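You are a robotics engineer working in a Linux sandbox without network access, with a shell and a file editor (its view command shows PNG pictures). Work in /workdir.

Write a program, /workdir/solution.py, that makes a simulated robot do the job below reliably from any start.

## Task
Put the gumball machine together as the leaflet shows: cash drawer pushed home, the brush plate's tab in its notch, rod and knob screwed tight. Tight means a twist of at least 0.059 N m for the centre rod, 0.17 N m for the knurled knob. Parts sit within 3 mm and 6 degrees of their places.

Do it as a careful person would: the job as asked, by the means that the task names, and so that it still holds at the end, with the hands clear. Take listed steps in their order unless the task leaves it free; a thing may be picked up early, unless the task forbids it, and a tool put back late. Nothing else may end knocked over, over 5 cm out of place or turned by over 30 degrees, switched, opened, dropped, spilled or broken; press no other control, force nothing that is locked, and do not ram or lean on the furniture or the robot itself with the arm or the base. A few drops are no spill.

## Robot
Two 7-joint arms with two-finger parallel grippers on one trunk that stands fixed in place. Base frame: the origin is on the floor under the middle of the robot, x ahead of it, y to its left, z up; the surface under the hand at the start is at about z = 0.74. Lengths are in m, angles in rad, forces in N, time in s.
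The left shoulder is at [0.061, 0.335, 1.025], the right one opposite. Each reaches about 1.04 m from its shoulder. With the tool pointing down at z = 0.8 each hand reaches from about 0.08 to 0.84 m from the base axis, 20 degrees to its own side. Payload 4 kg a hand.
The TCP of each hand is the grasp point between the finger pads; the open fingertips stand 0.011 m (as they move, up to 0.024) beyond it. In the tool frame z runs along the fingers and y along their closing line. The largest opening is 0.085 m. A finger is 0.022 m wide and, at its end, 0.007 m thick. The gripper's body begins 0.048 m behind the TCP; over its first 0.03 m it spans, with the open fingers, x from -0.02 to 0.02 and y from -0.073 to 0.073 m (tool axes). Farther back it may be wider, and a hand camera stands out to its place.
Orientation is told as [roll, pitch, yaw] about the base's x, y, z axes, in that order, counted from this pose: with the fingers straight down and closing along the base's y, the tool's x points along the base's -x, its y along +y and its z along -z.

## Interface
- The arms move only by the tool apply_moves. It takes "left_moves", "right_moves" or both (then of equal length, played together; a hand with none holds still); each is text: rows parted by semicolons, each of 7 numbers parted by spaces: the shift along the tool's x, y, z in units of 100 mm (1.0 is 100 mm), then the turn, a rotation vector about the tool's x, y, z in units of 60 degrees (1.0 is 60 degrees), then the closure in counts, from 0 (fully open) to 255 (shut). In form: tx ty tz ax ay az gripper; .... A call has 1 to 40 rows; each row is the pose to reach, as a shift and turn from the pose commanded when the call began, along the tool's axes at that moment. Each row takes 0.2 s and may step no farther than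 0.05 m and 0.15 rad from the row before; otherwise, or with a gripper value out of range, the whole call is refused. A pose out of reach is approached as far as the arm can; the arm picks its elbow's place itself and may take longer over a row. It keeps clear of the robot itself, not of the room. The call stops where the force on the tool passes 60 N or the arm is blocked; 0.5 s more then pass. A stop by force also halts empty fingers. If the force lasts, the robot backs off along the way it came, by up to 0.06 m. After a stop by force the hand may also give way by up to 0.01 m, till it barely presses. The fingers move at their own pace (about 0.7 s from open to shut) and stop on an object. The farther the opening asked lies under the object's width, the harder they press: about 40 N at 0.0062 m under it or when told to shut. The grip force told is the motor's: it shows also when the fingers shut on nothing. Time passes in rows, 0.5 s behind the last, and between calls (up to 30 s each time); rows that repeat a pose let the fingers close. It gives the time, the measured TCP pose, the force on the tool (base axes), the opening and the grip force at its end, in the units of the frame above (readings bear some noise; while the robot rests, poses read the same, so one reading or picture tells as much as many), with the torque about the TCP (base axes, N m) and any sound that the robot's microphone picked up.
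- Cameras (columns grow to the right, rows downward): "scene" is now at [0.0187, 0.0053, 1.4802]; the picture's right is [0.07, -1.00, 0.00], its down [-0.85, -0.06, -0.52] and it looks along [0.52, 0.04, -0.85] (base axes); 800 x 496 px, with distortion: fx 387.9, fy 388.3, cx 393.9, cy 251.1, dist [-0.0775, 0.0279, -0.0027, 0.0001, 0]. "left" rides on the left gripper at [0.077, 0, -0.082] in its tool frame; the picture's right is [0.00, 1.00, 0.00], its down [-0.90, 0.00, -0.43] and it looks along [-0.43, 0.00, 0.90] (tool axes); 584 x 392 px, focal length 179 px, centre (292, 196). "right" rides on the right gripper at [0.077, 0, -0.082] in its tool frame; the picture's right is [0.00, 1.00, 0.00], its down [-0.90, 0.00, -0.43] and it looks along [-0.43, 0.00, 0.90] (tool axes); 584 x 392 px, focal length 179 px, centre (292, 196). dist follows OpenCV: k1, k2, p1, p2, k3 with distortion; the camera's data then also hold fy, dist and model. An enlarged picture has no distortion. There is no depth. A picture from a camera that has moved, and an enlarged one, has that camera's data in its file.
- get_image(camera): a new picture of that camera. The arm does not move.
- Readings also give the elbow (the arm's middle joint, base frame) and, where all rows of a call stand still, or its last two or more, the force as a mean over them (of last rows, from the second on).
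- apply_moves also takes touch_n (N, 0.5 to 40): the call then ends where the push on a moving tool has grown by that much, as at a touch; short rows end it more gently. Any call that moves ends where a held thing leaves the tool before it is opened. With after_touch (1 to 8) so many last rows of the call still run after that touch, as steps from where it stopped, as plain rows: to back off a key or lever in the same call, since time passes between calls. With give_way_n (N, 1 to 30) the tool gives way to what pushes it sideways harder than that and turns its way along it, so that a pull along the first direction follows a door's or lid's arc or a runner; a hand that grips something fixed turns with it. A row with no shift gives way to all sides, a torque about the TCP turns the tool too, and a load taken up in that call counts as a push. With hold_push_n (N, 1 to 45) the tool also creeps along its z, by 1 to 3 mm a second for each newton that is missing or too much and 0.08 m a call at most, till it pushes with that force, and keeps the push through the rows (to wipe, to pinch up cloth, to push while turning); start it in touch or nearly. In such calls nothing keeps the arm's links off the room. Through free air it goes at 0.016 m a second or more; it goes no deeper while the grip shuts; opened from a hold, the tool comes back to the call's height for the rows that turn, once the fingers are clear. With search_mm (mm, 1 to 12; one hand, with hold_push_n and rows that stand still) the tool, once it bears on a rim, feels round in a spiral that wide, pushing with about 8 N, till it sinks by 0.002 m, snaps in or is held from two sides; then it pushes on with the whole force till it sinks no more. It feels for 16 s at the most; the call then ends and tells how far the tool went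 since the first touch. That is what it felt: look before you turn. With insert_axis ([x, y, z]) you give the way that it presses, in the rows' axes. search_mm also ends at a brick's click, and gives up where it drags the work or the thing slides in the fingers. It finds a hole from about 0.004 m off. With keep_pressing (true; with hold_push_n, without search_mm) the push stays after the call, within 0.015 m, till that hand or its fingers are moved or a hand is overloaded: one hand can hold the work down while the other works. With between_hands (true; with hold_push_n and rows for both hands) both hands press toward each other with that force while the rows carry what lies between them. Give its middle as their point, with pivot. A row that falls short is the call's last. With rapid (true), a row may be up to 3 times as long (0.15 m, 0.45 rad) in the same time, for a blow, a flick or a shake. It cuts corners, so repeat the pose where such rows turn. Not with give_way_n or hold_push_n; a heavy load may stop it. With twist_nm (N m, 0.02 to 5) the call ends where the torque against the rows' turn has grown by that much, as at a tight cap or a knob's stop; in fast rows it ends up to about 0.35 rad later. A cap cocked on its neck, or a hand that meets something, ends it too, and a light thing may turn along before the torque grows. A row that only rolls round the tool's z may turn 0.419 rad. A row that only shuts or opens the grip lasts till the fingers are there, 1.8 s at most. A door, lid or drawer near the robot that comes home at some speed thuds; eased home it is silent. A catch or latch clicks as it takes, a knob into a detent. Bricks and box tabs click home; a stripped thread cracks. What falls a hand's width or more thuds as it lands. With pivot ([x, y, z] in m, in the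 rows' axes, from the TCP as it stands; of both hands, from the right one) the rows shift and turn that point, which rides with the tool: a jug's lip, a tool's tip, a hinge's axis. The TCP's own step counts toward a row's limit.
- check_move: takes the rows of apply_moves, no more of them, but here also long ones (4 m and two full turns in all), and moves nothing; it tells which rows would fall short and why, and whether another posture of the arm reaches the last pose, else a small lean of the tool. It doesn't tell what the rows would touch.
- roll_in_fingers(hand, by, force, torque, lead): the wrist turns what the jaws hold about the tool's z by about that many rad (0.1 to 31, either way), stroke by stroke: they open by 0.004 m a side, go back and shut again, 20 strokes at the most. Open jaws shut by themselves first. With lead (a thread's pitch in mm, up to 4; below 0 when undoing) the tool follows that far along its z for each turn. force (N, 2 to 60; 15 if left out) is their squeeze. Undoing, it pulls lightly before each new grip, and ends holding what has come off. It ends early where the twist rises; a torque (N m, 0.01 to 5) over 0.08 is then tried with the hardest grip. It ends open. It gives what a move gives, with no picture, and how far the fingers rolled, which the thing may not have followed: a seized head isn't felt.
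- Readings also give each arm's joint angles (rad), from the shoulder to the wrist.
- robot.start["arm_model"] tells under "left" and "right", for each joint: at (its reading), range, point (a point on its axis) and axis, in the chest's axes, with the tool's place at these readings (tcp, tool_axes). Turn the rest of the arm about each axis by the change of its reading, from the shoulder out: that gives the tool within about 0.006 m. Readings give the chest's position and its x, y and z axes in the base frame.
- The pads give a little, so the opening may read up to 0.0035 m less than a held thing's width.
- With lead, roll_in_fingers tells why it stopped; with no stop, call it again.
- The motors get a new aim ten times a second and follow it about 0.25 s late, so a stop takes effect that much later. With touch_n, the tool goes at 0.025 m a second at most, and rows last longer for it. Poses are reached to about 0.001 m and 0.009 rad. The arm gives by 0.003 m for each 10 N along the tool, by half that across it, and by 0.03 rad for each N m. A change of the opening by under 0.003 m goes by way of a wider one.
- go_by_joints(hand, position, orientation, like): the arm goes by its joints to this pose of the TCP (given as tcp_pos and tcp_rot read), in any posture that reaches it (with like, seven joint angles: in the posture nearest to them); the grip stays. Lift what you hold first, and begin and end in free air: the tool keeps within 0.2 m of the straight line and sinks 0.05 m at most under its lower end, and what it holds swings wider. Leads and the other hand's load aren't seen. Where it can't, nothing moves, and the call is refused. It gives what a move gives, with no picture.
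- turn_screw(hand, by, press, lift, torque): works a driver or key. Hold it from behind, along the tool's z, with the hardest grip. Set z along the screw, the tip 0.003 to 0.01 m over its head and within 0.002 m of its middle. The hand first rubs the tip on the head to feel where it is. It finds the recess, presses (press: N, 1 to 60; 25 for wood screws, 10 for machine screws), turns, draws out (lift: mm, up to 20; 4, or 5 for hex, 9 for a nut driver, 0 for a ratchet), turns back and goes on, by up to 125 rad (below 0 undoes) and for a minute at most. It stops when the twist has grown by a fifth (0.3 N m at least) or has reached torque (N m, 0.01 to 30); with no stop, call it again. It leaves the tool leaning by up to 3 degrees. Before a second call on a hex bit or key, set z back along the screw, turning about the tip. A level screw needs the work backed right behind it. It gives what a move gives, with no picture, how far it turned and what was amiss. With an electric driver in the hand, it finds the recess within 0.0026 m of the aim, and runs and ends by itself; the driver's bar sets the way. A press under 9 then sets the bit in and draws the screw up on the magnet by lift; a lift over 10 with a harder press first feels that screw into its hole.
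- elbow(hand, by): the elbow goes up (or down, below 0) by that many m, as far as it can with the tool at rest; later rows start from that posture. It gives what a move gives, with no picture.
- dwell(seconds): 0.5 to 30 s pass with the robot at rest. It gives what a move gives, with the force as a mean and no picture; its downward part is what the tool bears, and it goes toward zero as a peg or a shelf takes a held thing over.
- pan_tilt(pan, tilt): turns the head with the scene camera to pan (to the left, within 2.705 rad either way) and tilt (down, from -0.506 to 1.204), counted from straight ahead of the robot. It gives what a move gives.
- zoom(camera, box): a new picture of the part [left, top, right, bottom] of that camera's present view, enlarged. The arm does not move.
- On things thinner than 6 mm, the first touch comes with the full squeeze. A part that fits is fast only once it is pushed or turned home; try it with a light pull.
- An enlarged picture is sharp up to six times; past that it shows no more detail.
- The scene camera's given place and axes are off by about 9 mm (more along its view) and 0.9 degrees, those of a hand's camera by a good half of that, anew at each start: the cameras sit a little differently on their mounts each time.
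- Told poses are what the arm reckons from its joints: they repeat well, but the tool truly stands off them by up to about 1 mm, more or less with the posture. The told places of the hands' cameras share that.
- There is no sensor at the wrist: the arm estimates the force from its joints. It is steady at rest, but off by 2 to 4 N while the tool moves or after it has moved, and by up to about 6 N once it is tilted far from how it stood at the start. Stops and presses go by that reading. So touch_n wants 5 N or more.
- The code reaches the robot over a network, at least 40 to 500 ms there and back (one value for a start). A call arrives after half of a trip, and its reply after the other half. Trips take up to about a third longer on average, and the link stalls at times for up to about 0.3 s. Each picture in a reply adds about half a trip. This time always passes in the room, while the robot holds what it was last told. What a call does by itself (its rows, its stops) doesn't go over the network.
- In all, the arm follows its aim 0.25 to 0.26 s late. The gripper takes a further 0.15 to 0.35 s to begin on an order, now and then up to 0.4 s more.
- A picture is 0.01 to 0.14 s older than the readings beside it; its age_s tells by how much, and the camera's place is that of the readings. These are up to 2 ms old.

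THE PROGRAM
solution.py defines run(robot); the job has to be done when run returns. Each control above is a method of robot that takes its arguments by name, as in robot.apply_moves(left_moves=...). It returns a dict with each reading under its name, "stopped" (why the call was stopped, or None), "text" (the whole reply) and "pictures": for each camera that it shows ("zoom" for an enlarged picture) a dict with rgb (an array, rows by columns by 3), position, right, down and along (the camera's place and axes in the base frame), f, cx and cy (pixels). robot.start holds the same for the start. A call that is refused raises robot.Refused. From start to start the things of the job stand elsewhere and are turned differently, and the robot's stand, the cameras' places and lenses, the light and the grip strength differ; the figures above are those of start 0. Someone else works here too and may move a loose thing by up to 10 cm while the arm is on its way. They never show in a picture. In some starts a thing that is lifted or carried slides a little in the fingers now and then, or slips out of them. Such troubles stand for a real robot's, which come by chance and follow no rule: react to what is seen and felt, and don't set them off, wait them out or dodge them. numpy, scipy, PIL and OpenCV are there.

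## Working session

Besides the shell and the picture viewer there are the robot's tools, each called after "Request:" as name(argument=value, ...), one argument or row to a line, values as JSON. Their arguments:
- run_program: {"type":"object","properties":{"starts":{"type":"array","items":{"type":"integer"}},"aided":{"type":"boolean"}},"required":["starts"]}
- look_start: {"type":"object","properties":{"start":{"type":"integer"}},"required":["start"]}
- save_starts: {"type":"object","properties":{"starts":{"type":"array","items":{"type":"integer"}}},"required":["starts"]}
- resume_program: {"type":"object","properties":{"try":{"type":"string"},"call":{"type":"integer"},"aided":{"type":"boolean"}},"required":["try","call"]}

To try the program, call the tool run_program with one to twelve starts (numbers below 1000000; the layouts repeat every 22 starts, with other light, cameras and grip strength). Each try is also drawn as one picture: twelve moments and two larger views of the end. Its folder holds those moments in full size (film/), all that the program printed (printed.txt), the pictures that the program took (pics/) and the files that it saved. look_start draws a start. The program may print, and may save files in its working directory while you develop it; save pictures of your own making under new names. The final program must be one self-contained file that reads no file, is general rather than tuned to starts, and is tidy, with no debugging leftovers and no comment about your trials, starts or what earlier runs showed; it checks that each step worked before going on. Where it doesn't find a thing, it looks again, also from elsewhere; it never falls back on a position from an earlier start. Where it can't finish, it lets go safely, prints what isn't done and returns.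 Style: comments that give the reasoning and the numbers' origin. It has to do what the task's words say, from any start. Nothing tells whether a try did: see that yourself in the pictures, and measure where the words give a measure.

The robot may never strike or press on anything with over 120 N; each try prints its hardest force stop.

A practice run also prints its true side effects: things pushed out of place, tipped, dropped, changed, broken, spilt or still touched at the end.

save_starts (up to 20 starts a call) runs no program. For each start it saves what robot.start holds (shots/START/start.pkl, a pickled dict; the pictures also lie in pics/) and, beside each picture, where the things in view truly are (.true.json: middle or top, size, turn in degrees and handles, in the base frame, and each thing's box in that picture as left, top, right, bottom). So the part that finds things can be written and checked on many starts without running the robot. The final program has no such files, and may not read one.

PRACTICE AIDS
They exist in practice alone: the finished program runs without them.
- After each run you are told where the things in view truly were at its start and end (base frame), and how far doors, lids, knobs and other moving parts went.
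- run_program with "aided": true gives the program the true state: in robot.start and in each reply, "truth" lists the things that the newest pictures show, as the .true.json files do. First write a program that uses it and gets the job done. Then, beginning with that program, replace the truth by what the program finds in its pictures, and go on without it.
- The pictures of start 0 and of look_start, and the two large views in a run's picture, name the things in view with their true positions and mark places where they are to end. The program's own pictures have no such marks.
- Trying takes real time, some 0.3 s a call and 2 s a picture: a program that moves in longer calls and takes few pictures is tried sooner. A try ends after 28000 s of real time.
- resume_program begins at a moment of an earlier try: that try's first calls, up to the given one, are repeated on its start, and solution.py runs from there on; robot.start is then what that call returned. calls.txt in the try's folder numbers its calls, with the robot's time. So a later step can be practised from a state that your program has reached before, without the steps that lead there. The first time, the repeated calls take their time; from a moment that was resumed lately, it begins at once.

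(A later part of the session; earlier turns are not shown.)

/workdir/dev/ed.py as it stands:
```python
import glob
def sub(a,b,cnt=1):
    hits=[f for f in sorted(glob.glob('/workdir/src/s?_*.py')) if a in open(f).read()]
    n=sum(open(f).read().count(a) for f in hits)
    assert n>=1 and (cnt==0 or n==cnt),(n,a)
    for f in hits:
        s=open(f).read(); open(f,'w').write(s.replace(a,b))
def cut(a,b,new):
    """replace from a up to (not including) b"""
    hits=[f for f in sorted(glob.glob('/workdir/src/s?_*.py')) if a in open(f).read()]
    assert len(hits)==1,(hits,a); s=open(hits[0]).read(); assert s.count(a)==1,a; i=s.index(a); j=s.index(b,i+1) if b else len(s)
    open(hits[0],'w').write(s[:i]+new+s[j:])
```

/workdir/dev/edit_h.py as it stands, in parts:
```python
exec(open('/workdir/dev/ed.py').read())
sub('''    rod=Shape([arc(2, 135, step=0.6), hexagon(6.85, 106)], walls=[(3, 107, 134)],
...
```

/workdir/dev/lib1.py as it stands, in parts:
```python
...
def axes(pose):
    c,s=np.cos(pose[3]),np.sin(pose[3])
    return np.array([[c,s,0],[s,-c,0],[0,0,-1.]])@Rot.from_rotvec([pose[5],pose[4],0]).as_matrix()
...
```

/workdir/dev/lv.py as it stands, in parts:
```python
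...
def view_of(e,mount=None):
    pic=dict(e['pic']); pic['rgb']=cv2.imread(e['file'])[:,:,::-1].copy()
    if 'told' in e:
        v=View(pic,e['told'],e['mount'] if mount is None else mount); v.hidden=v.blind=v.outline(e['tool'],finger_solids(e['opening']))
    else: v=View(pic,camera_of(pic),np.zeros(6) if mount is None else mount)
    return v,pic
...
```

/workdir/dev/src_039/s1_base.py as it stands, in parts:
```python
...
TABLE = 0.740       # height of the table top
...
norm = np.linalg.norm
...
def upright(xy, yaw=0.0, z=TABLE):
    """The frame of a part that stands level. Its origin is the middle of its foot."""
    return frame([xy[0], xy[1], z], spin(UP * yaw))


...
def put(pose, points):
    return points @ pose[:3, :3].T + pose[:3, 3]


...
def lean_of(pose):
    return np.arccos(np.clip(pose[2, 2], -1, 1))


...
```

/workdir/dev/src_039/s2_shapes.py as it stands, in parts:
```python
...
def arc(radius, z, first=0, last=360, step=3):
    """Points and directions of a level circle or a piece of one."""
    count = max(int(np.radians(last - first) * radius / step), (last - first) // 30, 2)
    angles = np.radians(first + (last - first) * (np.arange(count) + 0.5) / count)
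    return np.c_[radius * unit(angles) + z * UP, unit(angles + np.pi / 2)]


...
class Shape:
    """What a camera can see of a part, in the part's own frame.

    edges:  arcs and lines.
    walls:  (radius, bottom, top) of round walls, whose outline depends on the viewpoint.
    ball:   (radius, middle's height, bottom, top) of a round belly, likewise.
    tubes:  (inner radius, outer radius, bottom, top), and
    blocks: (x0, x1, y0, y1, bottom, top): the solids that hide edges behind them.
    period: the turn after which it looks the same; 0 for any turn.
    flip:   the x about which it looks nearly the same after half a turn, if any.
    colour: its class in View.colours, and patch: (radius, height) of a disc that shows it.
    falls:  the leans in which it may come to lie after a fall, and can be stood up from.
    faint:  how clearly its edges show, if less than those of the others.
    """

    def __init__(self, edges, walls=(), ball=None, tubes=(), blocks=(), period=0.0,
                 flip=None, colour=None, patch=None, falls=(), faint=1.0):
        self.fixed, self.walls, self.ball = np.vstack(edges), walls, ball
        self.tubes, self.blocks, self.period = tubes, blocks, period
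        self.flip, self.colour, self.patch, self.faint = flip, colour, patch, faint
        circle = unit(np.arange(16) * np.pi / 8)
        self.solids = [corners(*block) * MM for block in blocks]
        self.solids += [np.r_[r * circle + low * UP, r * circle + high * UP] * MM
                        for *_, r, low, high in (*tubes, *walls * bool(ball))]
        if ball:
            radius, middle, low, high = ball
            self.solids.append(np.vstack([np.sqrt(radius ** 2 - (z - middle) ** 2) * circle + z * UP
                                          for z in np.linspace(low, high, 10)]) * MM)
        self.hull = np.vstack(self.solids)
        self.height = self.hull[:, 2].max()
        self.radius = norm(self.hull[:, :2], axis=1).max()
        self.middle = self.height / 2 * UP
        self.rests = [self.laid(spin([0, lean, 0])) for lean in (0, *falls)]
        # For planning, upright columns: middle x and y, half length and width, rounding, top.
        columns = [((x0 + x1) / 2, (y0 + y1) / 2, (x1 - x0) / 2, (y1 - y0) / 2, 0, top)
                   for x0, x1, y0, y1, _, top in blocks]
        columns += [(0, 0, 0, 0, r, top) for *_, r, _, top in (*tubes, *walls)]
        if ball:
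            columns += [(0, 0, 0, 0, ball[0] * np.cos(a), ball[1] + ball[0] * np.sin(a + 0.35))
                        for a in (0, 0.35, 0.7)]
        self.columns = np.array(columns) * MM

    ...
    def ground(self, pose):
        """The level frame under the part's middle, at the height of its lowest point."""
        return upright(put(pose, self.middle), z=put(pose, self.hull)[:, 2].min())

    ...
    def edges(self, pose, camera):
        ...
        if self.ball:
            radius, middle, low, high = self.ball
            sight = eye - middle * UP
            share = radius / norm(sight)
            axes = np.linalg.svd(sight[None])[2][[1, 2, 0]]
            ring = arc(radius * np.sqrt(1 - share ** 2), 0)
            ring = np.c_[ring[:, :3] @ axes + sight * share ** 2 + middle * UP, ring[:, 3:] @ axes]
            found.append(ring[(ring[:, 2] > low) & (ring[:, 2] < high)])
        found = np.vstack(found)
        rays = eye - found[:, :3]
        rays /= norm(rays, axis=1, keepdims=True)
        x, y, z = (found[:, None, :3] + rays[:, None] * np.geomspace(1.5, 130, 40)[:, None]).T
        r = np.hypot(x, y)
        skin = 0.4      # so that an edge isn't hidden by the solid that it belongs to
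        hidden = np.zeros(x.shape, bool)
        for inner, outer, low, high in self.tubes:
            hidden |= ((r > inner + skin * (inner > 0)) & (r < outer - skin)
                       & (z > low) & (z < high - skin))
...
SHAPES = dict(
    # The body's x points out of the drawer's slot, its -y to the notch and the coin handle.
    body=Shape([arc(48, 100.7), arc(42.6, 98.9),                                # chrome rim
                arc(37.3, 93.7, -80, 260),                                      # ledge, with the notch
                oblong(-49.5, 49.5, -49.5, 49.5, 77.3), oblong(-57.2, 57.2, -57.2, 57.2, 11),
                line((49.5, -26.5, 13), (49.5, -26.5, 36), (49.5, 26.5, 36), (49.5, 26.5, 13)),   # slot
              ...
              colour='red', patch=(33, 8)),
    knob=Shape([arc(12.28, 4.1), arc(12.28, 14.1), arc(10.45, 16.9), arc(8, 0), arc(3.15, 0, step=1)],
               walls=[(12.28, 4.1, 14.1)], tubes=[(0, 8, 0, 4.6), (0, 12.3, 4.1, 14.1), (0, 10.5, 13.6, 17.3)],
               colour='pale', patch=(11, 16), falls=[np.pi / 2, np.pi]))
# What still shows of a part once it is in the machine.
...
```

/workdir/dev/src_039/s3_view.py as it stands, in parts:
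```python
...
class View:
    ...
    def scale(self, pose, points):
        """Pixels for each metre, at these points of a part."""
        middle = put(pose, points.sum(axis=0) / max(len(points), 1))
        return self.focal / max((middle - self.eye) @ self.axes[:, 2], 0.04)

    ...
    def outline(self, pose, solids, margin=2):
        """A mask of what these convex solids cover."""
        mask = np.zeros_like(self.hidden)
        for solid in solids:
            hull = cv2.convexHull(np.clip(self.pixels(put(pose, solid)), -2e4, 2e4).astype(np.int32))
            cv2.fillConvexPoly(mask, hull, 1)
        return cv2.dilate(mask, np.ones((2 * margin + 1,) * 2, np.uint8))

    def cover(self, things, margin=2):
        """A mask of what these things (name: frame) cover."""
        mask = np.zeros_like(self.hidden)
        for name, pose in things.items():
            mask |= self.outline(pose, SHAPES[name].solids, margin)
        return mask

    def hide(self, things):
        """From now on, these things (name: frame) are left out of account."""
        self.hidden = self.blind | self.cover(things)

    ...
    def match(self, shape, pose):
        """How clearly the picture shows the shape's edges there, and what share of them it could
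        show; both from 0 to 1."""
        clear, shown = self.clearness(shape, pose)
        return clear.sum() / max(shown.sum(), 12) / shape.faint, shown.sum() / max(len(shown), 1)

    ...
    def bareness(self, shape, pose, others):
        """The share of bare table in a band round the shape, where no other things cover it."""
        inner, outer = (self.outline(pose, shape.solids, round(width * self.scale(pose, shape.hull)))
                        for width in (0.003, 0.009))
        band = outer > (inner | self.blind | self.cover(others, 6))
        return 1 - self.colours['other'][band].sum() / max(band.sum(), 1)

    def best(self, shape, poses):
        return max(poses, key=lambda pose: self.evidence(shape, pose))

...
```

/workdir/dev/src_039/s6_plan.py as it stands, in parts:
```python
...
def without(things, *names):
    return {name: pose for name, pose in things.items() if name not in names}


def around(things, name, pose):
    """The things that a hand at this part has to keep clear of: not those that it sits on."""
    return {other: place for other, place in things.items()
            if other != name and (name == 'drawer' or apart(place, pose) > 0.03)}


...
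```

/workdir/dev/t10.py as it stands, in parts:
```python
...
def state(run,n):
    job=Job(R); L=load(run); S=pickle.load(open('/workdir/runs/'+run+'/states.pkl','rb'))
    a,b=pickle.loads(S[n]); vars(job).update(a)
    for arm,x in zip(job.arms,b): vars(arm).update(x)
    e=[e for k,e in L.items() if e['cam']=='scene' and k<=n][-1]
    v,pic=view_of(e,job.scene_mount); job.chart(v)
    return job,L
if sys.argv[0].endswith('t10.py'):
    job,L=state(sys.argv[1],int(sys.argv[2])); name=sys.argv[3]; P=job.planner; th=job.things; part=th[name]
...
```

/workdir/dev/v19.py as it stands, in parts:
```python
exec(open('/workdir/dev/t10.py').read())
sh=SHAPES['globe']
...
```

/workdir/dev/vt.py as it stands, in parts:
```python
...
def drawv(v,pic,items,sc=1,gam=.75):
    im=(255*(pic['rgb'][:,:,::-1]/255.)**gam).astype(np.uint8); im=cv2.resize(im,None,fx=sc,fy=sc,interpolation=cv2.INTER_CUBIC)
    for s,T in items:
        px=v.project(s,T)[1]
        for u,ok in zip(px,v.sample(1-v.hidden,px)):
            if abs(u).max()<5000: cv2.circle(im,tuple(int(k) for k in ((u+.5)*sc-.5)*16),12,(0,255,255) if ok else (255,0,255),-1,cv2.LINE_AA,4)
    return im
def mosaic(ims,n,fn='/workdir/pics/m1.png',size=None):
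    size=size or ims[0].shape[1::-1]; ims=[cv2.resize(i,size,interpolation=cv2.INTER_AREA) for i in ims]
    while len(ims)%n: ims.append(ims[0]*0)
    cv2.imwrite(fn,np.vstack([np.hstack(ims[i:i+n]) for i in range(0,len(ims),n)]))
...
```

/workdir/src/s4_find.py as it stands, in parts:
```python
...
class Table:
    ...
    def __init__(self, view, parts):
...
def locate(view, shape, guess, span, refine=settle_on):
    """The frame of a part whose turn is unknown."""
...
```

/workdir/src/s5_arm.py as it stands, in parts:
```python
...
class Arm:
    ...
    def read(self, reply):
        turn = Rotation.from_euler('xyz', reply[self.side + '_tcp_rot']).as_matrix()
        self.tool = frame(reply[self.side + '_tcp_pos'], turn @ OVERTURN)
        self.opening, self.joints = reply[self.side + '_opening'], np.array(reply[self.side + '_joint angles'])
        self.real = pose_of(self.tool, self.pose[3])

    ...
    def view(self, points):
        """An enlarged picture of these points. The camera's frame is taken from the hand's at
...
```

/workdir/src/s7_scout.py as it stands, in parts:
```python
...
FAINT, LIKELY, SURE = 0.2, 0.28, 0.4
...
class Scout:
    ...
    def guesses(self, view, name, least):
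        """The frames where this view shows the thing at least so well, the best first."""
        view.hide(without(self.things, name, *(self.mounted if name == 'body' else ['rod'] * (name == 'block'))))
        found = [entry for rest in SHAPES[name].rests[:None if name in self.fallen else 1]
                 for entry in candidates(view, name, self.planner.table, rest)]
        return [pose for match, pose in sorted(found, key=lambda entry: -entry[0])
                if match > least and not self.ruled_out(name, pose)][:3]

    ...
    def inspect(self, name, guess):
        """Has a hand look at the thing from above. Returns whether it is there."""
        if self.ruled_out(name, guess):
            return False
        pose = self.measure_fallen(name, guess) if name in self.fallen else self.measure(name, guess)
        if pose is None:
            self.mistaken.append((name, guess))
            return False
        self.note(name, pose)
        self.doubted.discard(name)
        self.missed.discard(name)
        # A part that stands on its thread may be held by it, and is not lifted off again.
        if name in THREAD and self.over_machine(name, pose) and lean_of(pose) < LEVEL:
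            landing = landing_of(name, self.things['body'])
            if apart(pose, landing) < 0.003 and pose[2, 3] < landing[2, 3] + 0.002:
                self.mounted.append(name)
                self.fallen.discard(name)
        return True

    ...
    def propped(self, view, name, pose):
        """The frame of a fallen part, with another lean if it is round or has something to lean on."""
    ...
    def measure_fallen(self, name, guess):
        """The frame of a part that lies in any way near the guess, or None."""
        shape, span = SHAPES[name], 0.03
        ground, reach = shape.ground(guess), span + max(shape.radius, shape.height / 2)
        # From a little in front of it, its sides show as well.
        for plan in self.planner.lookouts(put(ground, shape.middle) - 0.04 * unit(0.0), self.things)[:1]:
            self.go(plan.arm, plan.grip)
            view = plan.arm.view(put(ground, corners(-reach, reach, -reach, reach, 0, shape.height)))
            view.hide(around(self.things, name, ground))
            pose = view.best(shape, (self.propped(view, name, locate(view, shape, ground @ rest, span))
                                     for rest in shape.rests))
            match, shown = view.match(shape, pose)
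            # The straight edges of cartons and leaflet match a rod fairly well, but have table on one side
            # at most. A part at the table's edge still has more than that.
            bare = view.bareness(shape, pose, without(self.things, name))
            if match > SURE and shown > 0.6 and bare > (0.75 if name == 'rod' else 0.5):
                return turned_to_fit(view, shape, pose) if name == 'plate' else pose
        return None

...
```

View /workdir/pics/m1.png

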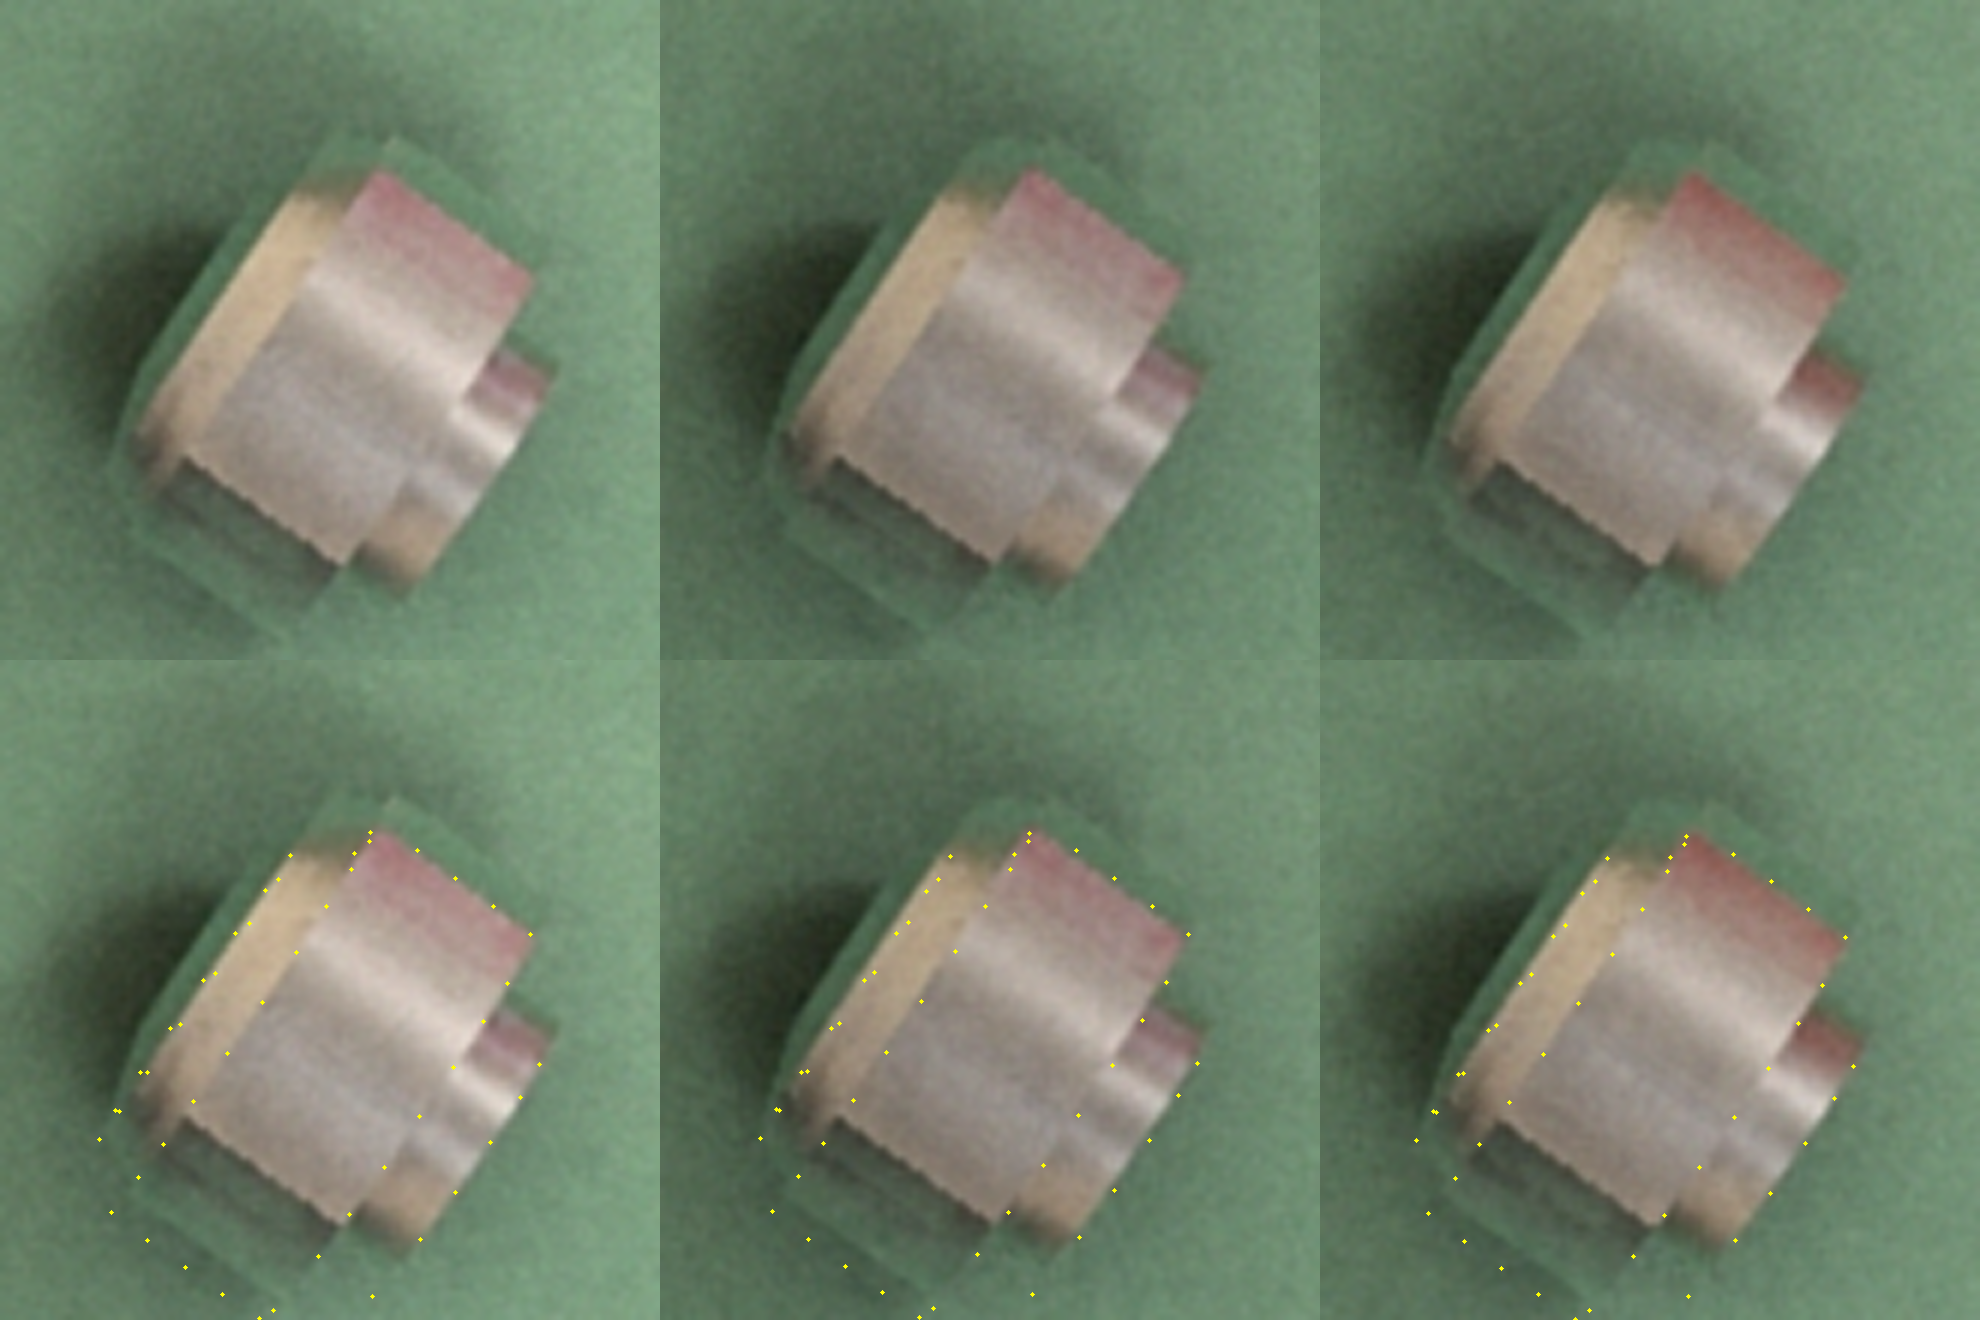

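```bash
cd /workdir; python3 - <<'E'
exec(open('/workdir/dev/ed.py').read())
sub("""    tubes:  (inner radius, outer radius, bottom, top), and
""","""    bore:   the radius of a hole in the foot, which only shows from well below.
    tubes:  (inner radius, outer radius, bottom, top), and
""")
sub("""    def __init__(self, edges, walls=(), ball=None, tubes=(), blocks=(), period=0.0,
                 flip=None, colour=None, patch=None, falls=(), faint=1.0):
        self.fixed, self.walls, self.ball = np.vstack(edges), walls, ball
""","""    def __init__(self, edges, walls=(), ball=None, bore=None, tubes=(), blocks=(), period=0.0,
                 flip=None, colour=None, patch=None, falls=(), faint=1.0):
        self.fixed, self.walls, self.ball, self.bore = np.vstack(edges), walls, ball, bore
""")
sub("""        found = np.vstack(found)
        rays = eye""","""        if self.bore and eye[2] < -0.4 * norm(eye):
            found.append(arc(self.bore, 0, step=1))
        found = np.vstack(found)
        rays = eye""")
sub("""arc(10.45, 16.9), arc(8, 0), arc(3.15, 0, step=1)],
               walls=[(12.28, 4.1, 14.1)], tubes=""","""arc(10.45, 16.9), arc(8, 0)],
               walls=[(12.28, 4.1, 14.1)], bore=3.15,
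               tubes=""")
sub("""(0, 10.5, 13.6, 17.3)],
               colour='pale', patch=(11, 16), falls=[np.pi / 2, np.pi]))""","""(0, 10.5, 13.6, 17.3)],
               colour='pale', patch=(11, 16), falls=[np.pi / 2, np.pi]))""")
E
cat > dev/v23.py <<'E'
exec(open('/workdir/dev/t10.py').read().split("if sys.argv[0].endswith('t10.py')")[0])
run=sys.argv[1]; job,L=state(run,int(sys.argv[2])); name=sys.argv[3]; shape=SHAPES[name]
np.set_printoptions(precision=1,suppress=True)
ims=[]
for n,e in L.items():
    if n<int(sys.argv[2]) or n>int(sys.argv[4]): continue
    v,pic=view_of(e,job.scene_mount if e['cam']=='scene' else None)
    if e['cam']=='scene' or e['why']=='hunt':
        if e['cam']=='scene': v.blind=v.blind|job.furnishings
        job.mistaken=[]; job.fallen.add(name)
        print(n,e['cam'],'guesses',[(put(p,shape.middle)[:2]*1000,round(np.degrees(lean_of(p))),round(v.match(shape,p)[0],2)) for p in job.guesses(v,name,LIKELY)])
    elif e['why']=='measure_fallen':
        c=v.eye+v.axes[:,2]*(TABLE+.01-v.eye[2])/v.axes[2,2]
        ray=v.axes@np.r_[(v.size/2-v.centre)/v.focal,1]; ground=upright(v.eye+ray*(TABLE+.01-v.eye[2])/ray[2])
        v.hide(around(job.things,name,ground))
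        pose=v.best(shape,(job.propped(v,name,locate(v,shape,ground@rest,.03)) for rest in shape.rests))
        m,s=v.match(shape,pose); b=v.bareness(shape,pose,without(job.things,name))
        print(n,'fallen',put(pose,shape.middle)*1000,'axis',pose[:3,2].round(2).tolist(),'m %.2f/%.2f bare %.2f'%(m,s,b),'ACCEPT'*bool(m>SURE and s>.6 and b>.5))
        if m>SURE: ims.append(drawv(v,pic,[(shape,pose)]))
mosaic(ims[:12],4,size=(438,294))
E
python3 dev/v23.py 045_start50 356 knob 590
```

```text
356 scene guesses [(array([419.5,  15.7]), 0, np.float64(0.28))]
359 fallen [391.8  18.8 752.3] axis [-1.0, 0.01, 0.0] m 0.33/1.00 bare 0.50 
362 right guesses [(array([557.8,  31.5]), 90, np.float64(0.75)), (array([560.4,  35. ]), 180, np.float64(0.54)), (array([548.7,  53. ]), 0, np.float64(0.51))]
365 fallen [563.1  25.4 752.3] axis [0.78, 0.63, 0.0] m 0.68/0.54 bare 0.95 
367 scene guesses [(array([417.3,  22.5]), 0, np.float64(0.35)), (array([416.6,  22.5]), 90, np.float64(0.31))]
370 fallen [388.   19.4 752.3] axis [1.0, -0.03, 0.0] m 0.30/1.00 bare 0.53 
373 fallen [551.2  40.1 752.3] axis [-0.77, -0.64, 0.0] m 0.58/0.54 bare 0.95 
376 right guesses [(array([533.2,  61.7]), 90, np.float64(0.6)), (array([558.8,  37.9]), 0, np.float64(0.57)), (array([528.8,  75.5]), 0, np.float64(0.55))]
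379 fallen [557.8  31.5 752.3] axis [-0.77, -0.64, 0.0] m 0.52/0.63 bare 0.93 ACCEPT
382 fallen [546.8  49.7 752.3] axis [0.77, 0.64, 0.0] m 0.76/0.27 bare 0.85 
385 right guesses [(array([415.5,  21.7]), 0, np.float64(0.38))]
388 right guesses []
391 fallen [ 860.5 -174.2  752.3] axis [0.08, 1.0, 0.0] m 0.41/1.00 bare 0.45 
394 fallen [881.1 237.8 752.3] axis [-0.17, 0.99, 0.0] m 0.20/1.00 bare 0.39 
397 right guesses []
400 fallen [ 935.4 -232.   752.3] axis [0.17, 0.99, 0.0] m 0.33/1.00 bare 0.53 
402 scene guesses [(array([417.6,  22.4]), 0, np.float64(0.33)), (array([420.5,  16.1]), 90, np.float64(0.29))]
405 fallen [391.6  21.3 752.3] axis [-1.0, 0.02, 0.0] m 0.32/1.00 bare 0.51 
408 fallen [ 923.6 -247.2  752.3] axis [-0.46, -0.89, 0.0] m 0.32/1.00 bare 0.24 
411 right guesses [(array([ 833.9, -231.5]), 90, np.float64(0.38)), (array([ 850.1, -175.6]), 180, np.float64(0.34)), (array([ 847.2, -157.6]), 90, np.float64(0.31))]
414 fallen [ 878.4 -176.6  752.3] axis [0.04, 1.0, 0.0] m 0.31/1.00 bare 0.39 
417 fallen [ 870.3 -393.4  752.3] axis [1.0, -0.04, 0.0] m 0.29/1.00 bare 0.10 
420 fallen [ 843.1 -234.9  752.3] axis [-0.38, 0.93, 0.0] m 0.27/1.00 bare 0.50 
423 right guesses [(array([ 830.6, -346. ]), 90, np.float64(0.33))]
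426 fallen [ 944.2 -237.   752.3] axis [0.17, 0.98, 0.0] m 0.32/1.00 bare 0.48 
428 scene guesses [(array([417.7,  22.6]), 0, np.float64(0.33)), (array([420.2,  21.7]), 180, np.float64(0.32)), (array([416.5,  23.2]), 90, np.float64(0.29))]
431 fallen [391.7  24.4 752.3] axis [-1.0, 0.02, 0.0] m 0.32/1.00 bare 0.52 
434 fallen [ 922.9 -246.9  752.3] axis [-0.43, -0.9, 0.0] m 0.40/1.00 bare 0.24 
437 right guesses [(array([ 836.2, -230.2]), 90, np.float64(0.45)), (array([ 851.5, -170. ]), 180, np.float64(0.39)), (array([ 852. , -152.9]), 0, np.float64(0.38))]
440 fallen [ 874.2 -214.9  752.3] axis [0.02, -1.0, 0.0] m 0.22/1.00 bare 0.70 
443 fallen [ 881.1 -173.6  752.3] axis [-0.0, -1.0, 0.0] m 0.29/1.00 bare 0.36 
446 right guesses []
449 right guesses [(array([864.9, 212.6]), 90, np.float64(0.3))]
452 fallen [878.7 237.4 752.3] axis [-0.17, 0.98, 0.0] m 0.19/1.00 bare 0.40 
455 right guesses []
458 right guesses [(array([415.6,  22. ]), 0, np.float64(0.42))]
462 left guesses [(array([825.4, 518.9]), 90, np.float64(0.46))]
465 fallen [852.8 519.3 752.3] axis [0.44, -0.9, 0.0] m 0.31/1.00 bare 0.23 
469 fallen [1079.3  373.8  752.3] axis [-0.53, 0.85, 0.0] m 0.37/1.00 bare 0.08 
472 right guesses [(array([538.5,  65.7]), 180, np.float64(0.46)), (array([535.1,  67.5]), 0, np.float64(0.44)), (array([524.9,  50.1]), 90, np.float64(0.35))]
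475 fallen [556.5  33.  752.3] axis [-0.78, -0.62, 0.0] m 0.53/0.63 bare 0.92 ACCEPT
478 fallen [548.1  51.5 764.3] axis [0.18, -0.46, 0.87] m 0.71/0.20 bare 0.88 
482 left guesses [(array([560.1, 142.6]), 180, np.float64(0.42)), (array([560.5, 146.1]), 90, np.float64(0.37)), (array([563.2, 144.5]), 0, np.float64(0.37))]
485 fallen [542.9 154.4 752.3] axis [-0.84, 0.54, 0.0] m 0.27/0.74 bare 0.88 
488 fallen [577.8 158.7 752.3] axis [0.54, -0.84, 0.0] m 0.47/0.45 bare 0.84 
491 left guesses [(array([527.5, 129.3]), 90, np.float64(0.39)), (array([546.1, 150.5]), 90, np.float64(0.3)), (array([553.2, 151. ]), 180, np.float64(0.3))]
494 fallen [586.  159.8 748.7] axis [0.0, 0.0, 1.0] m 0.45/0.39 bare 0.91 
497 left guesses [(array([923.2, 324. ]), 90, np.float64(0.59)), (array([914.4, 325.5]), 0, np.float64(0.42)), (array([866.7, 240.5]), 90, np.float64(0.36))]
500 fallen [955.6 358.7 752.3] axis [-0.12, 0.99, 0.0] m 0.48/1.00 bare 0.04 
503 fallen [896.1 353.6 752.3] axis [0.03, 1.0, 0.0] m 0.37/1.00 bare 0.45 
506 left guesses [(array([712.2, 279.7]), 90, np.float64(0.32)), (array([714.6, 278.5]), 180, np.float64(0.3))]
509 fallen [675.1 278.  752.3] axis [0.03, 1.0, 0.0] m 0.02/0.76 bare 1.00 
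511 scene guesses [(array([417.8,  22.6]), 0, np.float64(0.33)), (array([420.1,  21.6]), 180, np.float64(0.3))]
514 fallen [391.7  20.7 752.3] axis [-1.0, 0.03, 0.0] m 0.33/1.00 bare 0.51 
517 fallen [ 924.6 -247.7  752.3] axis [-0.52, -0.85, 0.0] m 0.32/1.00 bare 0.24 
520 right guesses [(array([ 834.6, -230.8]), 90, np.float64(0.43)), (array([ 846.4, -172.9]), 90, np.float64(0.37)), (array([ 850.9, -174.7]), 180, np.float64(0.36))]
523 fallen [ 876.6 -214.9  752.3] axis [-0.03, 1.0, 0.0] m 0.22/0.94 bare 0.74 
526 fallen [ 877.1 -210.   752.3] axis [0.05, 1.0, 0.0] m 0.19/1.00 bare 0.70 
529 right guesses []
532 fallen [ 933.3 -235.3  752.3] axis [-0.15, -0.99, 0.0] m 0.33/1.00 bare 0.49 
535 right guesses [(array([865. , 212.2]), 90, np.float64(0.32))]
538 right guesses []
541 right guesses [(array([415.4,  22. ]), 0, np.float64(0.41))]
545 left guesses [(array([824.5, 508.9]), 90, np.float64(0.36)), (array([1041.1,  340.5]), 90, np.float64(0.28))]
548 fallen [845.6 511.7 752.3] axis [0.41, -0.91, 0.0] m 0.30/1.00 bare 0.27 
551 left guesses [(array([416.6,  21.9]), 0, np.float64(0.34)), (array([415.9,  23.3]), 90, np.float64(0.33))]
554 left guesses [(array([560. , 147.4]), 90, np.float64(0.34)), (array([841.6, 361.3]), 90, np.float64(0.33))]
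557 fallen [846.7 353.2 752.3] axis [-0.09, -1.0, 0.0] m 0.34/1.00 bare 0.49 
560 fallen [583.1 159.3 748.6] axis [0.0, 0.0, -1.0] m 0.41/0.23 bare 0.88 
563 left guesses [(array([607.8, 145.4]), 90, np.float64(0.53)), (array([525.4, 137. ]), 90, np.float64(0.32))]
566 fallen [585.7 160.  748.7] axis [0.0, 0.0, 1.0] m 0.46/0.41 bare 0.91 
569 fallen [515.6  92.7 752.3] axis [0.8, 0.6, 0.0] m 0.26/0.14 bare 1.00 
572 left guesses [(array([922.9, 323.5]), 90, np.float64(0.59)), (array([914.1, 325.1]), 0, np.float64(0.44)), (array([916.5, 324.6]), 180, np.float64(0.38))]
575 fallen [912.1 350.2 752.3] axis [0.22, -0.97, 0.0] m 0.24/1.00 bare 0.00 
578 fallen [901.4 358.1 752.3] axis [0.0, 1.0, 0.0] m 0.47/1.00 bare 0.39 
581 left guesses [(array([714.7, 280. ]), 0, np.float64(0.31))]
584 fallen [690.3 279.3 752.3] axis [0.19, -0.98, 0.0] m 0.03/1.00 bare 1.00 
```

View /workdir/pics/m1.png

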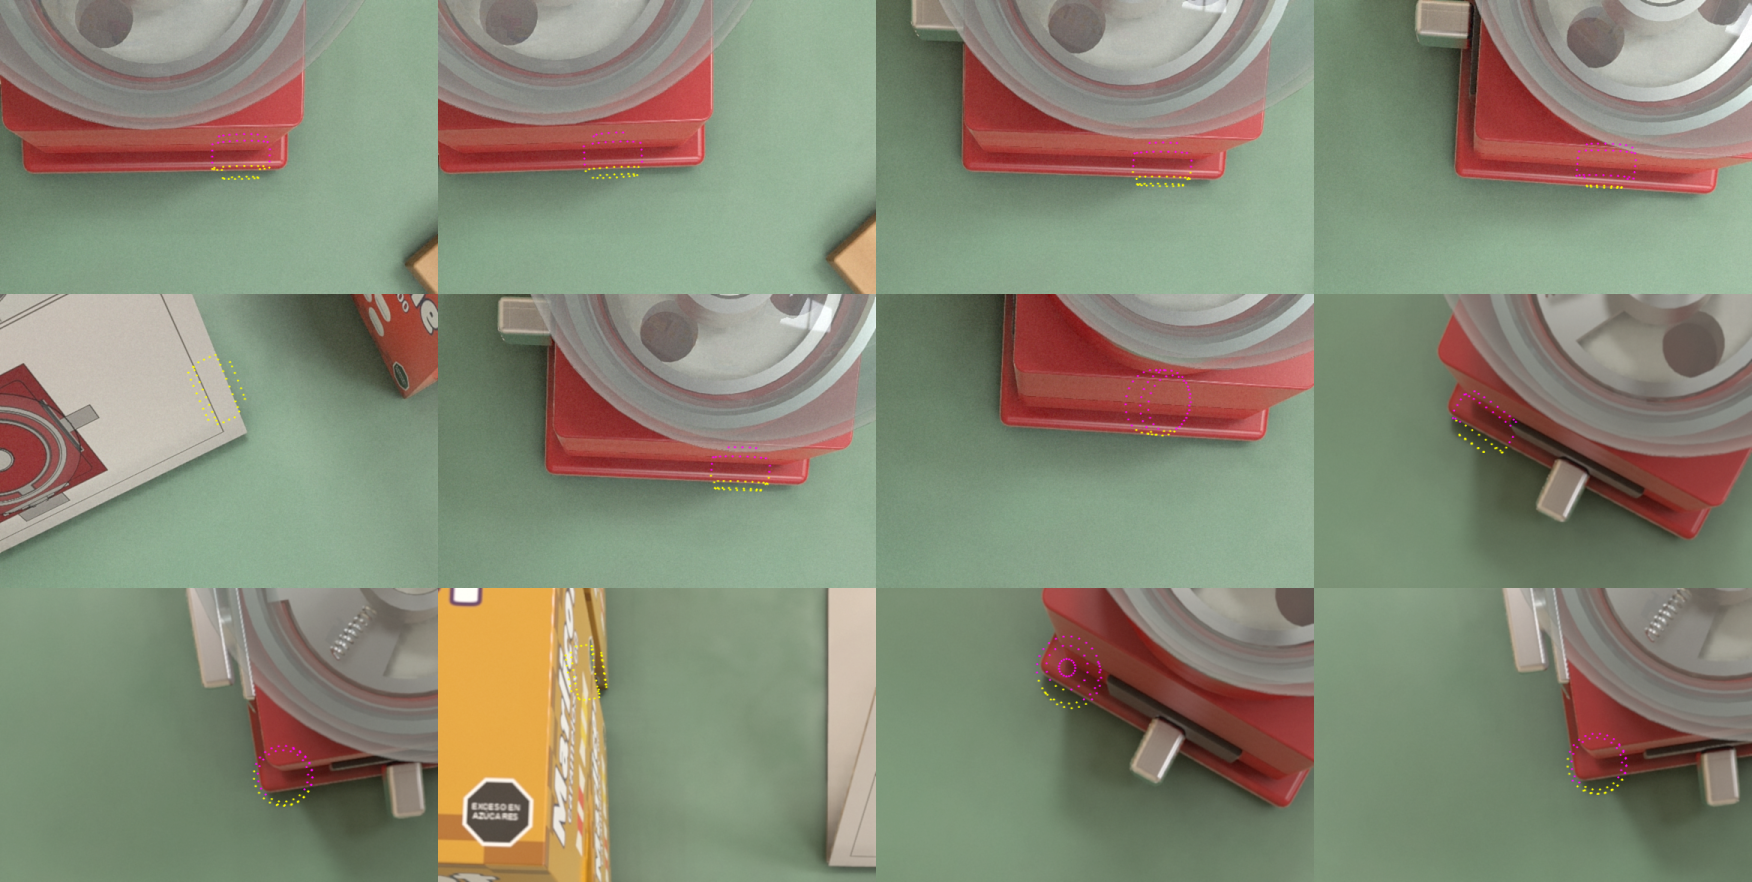

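```bash
cd /workdir; python3 - <<'E'
exec(open('/workdir/dev/ed.py').read())
sub('''        """A mask of what these things (name: frame) cover."""
        mask = np.zeros_like(self.hidden)
        for name, pose in things.items():
            mask |= self.outline(pose, SHAPES[name].solids, margin)
''','''        """A mask of what these things (name: frame) cover, with so many pixels round them, and at
        least the 2.5 mm that their outlines blur in a close view."""
        mask = np.zeros_like(self.hidden)
        for name, pose in things.items():
            shape = SHAPES[name]
            mask |= self.outline(pose, shape.solids, max(margin, round(0.0025 * self.scale(pose, shape.hull))))
''')
sub('''        shape, span = SHAPES[name], 0.03
        ground, reach = shape.ground(guess), span + max(shape.radius, shape.height / 2)
''','''        shape, ground = SHAPES[name], SHAPES[name].ground(guess)
        size = max(shape.radius, shape.height / 2)
        # In a wider search, any long edge nearby would outweigh a small part.
        span, reach = min(0.03, 0.8 * size), size + 0.03
''')
s=open('/workdir/dev/v23.py').read().replace("ground@rest,.03)","ground@rest,min(.03,.8*max(shape.radius,shape.height/2)))")
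open('/workdir/dev/v23.py','w').write(s)
E
python3 dev/v23.py 045_start50 356 knob 590 | awk '/guesses/ || /ACCEPT/ || /m 0.[4-9]/ || /\[41/' | sed 's/np.float64//g; s/array//g' | cut -c1-170
```

```text
356 scene guesses [(([419.5,  15.7]), 0, (0.28))]
359 fallen [413.3  20.5 748.6] axis [0.0, 0.0, -1.0] m 0.26/1.00 bare 1.00 
362 right guesses [(([413.7,  16.7]), 0, (0.31))]
365 fallen [555.9  32.5 752.3] axis [-0.74, -0.68, 0.0] m 0.43/0.46 bare 0.99 
367 scene guesses [(([417.3,  22.5]), 0, (0.35)), (([416.6,  22.5]), 90, (0.31))]
370 fallen [411.8  20.7 752.3] axis [-0.94, -0.33, 0.0] m 0.28/1.00 bare 1.00 
373 fallen [555.8  34.4 752.3] axis [0.72, 0.69, 0.0] m 0.56/0.25 bare 1.00 
376 right guesses [(([537. ,  66.5]), 0, (0.41)), (([523.5,  57.7]), 90, (0.38))]
379 fallen [535.9  48.1 878. ] axis [-0.76, -0.65, -0.02] m 0.62/0.35 bare 1.00 
385 right guesses [(([415.5,  21.7]), 0, (0.38))]
388 right guesses []
397 right guesses []
402 scene guesses [(([417.6,  22.4]), 0, (0.33)), (([420.5,  16.1]), 90, (0.29))]
405 fallen [410.2  20.7 752.3] axis [0.93, 0.36, 0.0] m 0.30/1.00 bare 0.99 
411 right guesses [(([ 833.9, -231.5]), 90, (0.38)), (([ 850.1, -175.6]), 180, (0.34)), (([ 847.2, -157.6]), 90, (0.31))]
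423 right guesses [(([ 830.6, -346. ]), 90, (0.33))]
428 scene guesses [(([417.7,  22.6]), 0, (0.33)), (([420.2,  21.7]), 180, (0.32)), (([416.5,  23.2]), 90, (0.29))]
431 fallen [412.6  20.4 748.7] axis [0.0, 0.0, 1.0] m 0.27/1.00 bare 1.00 
437 right guesses [(([ 836.2, -230.2]), 90, (0.45)), (([ 851.5, -170. ]), 180, (0.39)), (([ 852. , -152.9]), 0, (0.38))]
446 right guesses []
449 right guesses [(([864.9, 212.6]), 90, (0.3))]
455 right guesses []
458 right guesses [(([415.6,  22. ]), 0, (0.42))]
462 left guesses [(([825.4, 518.9]), 90, (0.46))]
472 right guesses [(([411.2,  22.4]), 0, (0.33))]
482 left guesses [(([562.1, 144.3]), 180, (0.47)), (([562.7, 144.8]), 0, (0.46))]
488 fallen [575.4 157.4 752.3] axis [-0.6, 0.8, 0.0] m 0.50/0.29 bare 0.83 
491 left guesses [(([530.7, 134.8]), 90, (0.4)), (([615.5, 161.9]), 90, (0.29))]
497 left guesses [(([923.2, 324. ]), 90, (0.59)), (([914.4, 325.5]), 0, (0.42)), (([866.7, 240.5]), 90, (0.36))]
506 left guesses [(([712.2, 279.7]), 90, (0.32)), (([714.6, 278.5]), 180, (0.3))]
511 scene guesses [(([417.8,  22.6]), 0, (0.33)), (([420.1,  21.6]), 180, (0.3))]
514 fallen [411.2  20.7 752.3] axis [0.94, 0.35, 0.0] m 0.31/1.00 bare 1.00 
520 right guesses [(([ 834.6, -230.8]), 90, (0.43)), (([ 846.4, -172.9]), 90, (0.37)), (([ 850.9, -174.7]), 180, (0.36))]
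523 fallen [ 842.5 -236.5  752.3] axis [-0.04, -1.0, 0.0] m 0.44/1.00 bare 0.48 
529 right guesses []
535 right guesses [(([865. , 212.2]), 90, (0.32))]
538 right guesses []
541 right guesses [(([415.4,  22. ]), 0, (0.41))]
545 left guesses [(([824.5, 508.9]), 90, (0.36)), (([1041.1,  340.5]), 90, (0.28))]
551 left guesses [(([416.6,  21.9]), 0, (0.34)), (([415.9,  23.3]), 90, (0.33))]
554 left guesses [(([557.4, 150.3]), 90, (0.35)), (([841.6, 361.3]), 90, (0.33)), (([560.4, 150.9]), 0, (0.3))]
560 fallen [569.1 155.9 752.3] axis [-0.41, 0.91, 0.0] m 0.44/0.43 bare 0.83 
563 left guesses [(([528.4, 131.4]), 90, (0.39))]
572 left guesses [(([922.9, 323.5]), 90, (0.59)), (([914.1, 325.1]), 0, (0.44)), (([916.5, 324.6]), 180, (0.38))]
581 left guesses [(([714.7, 280. ]), 0, (0.31))]
```

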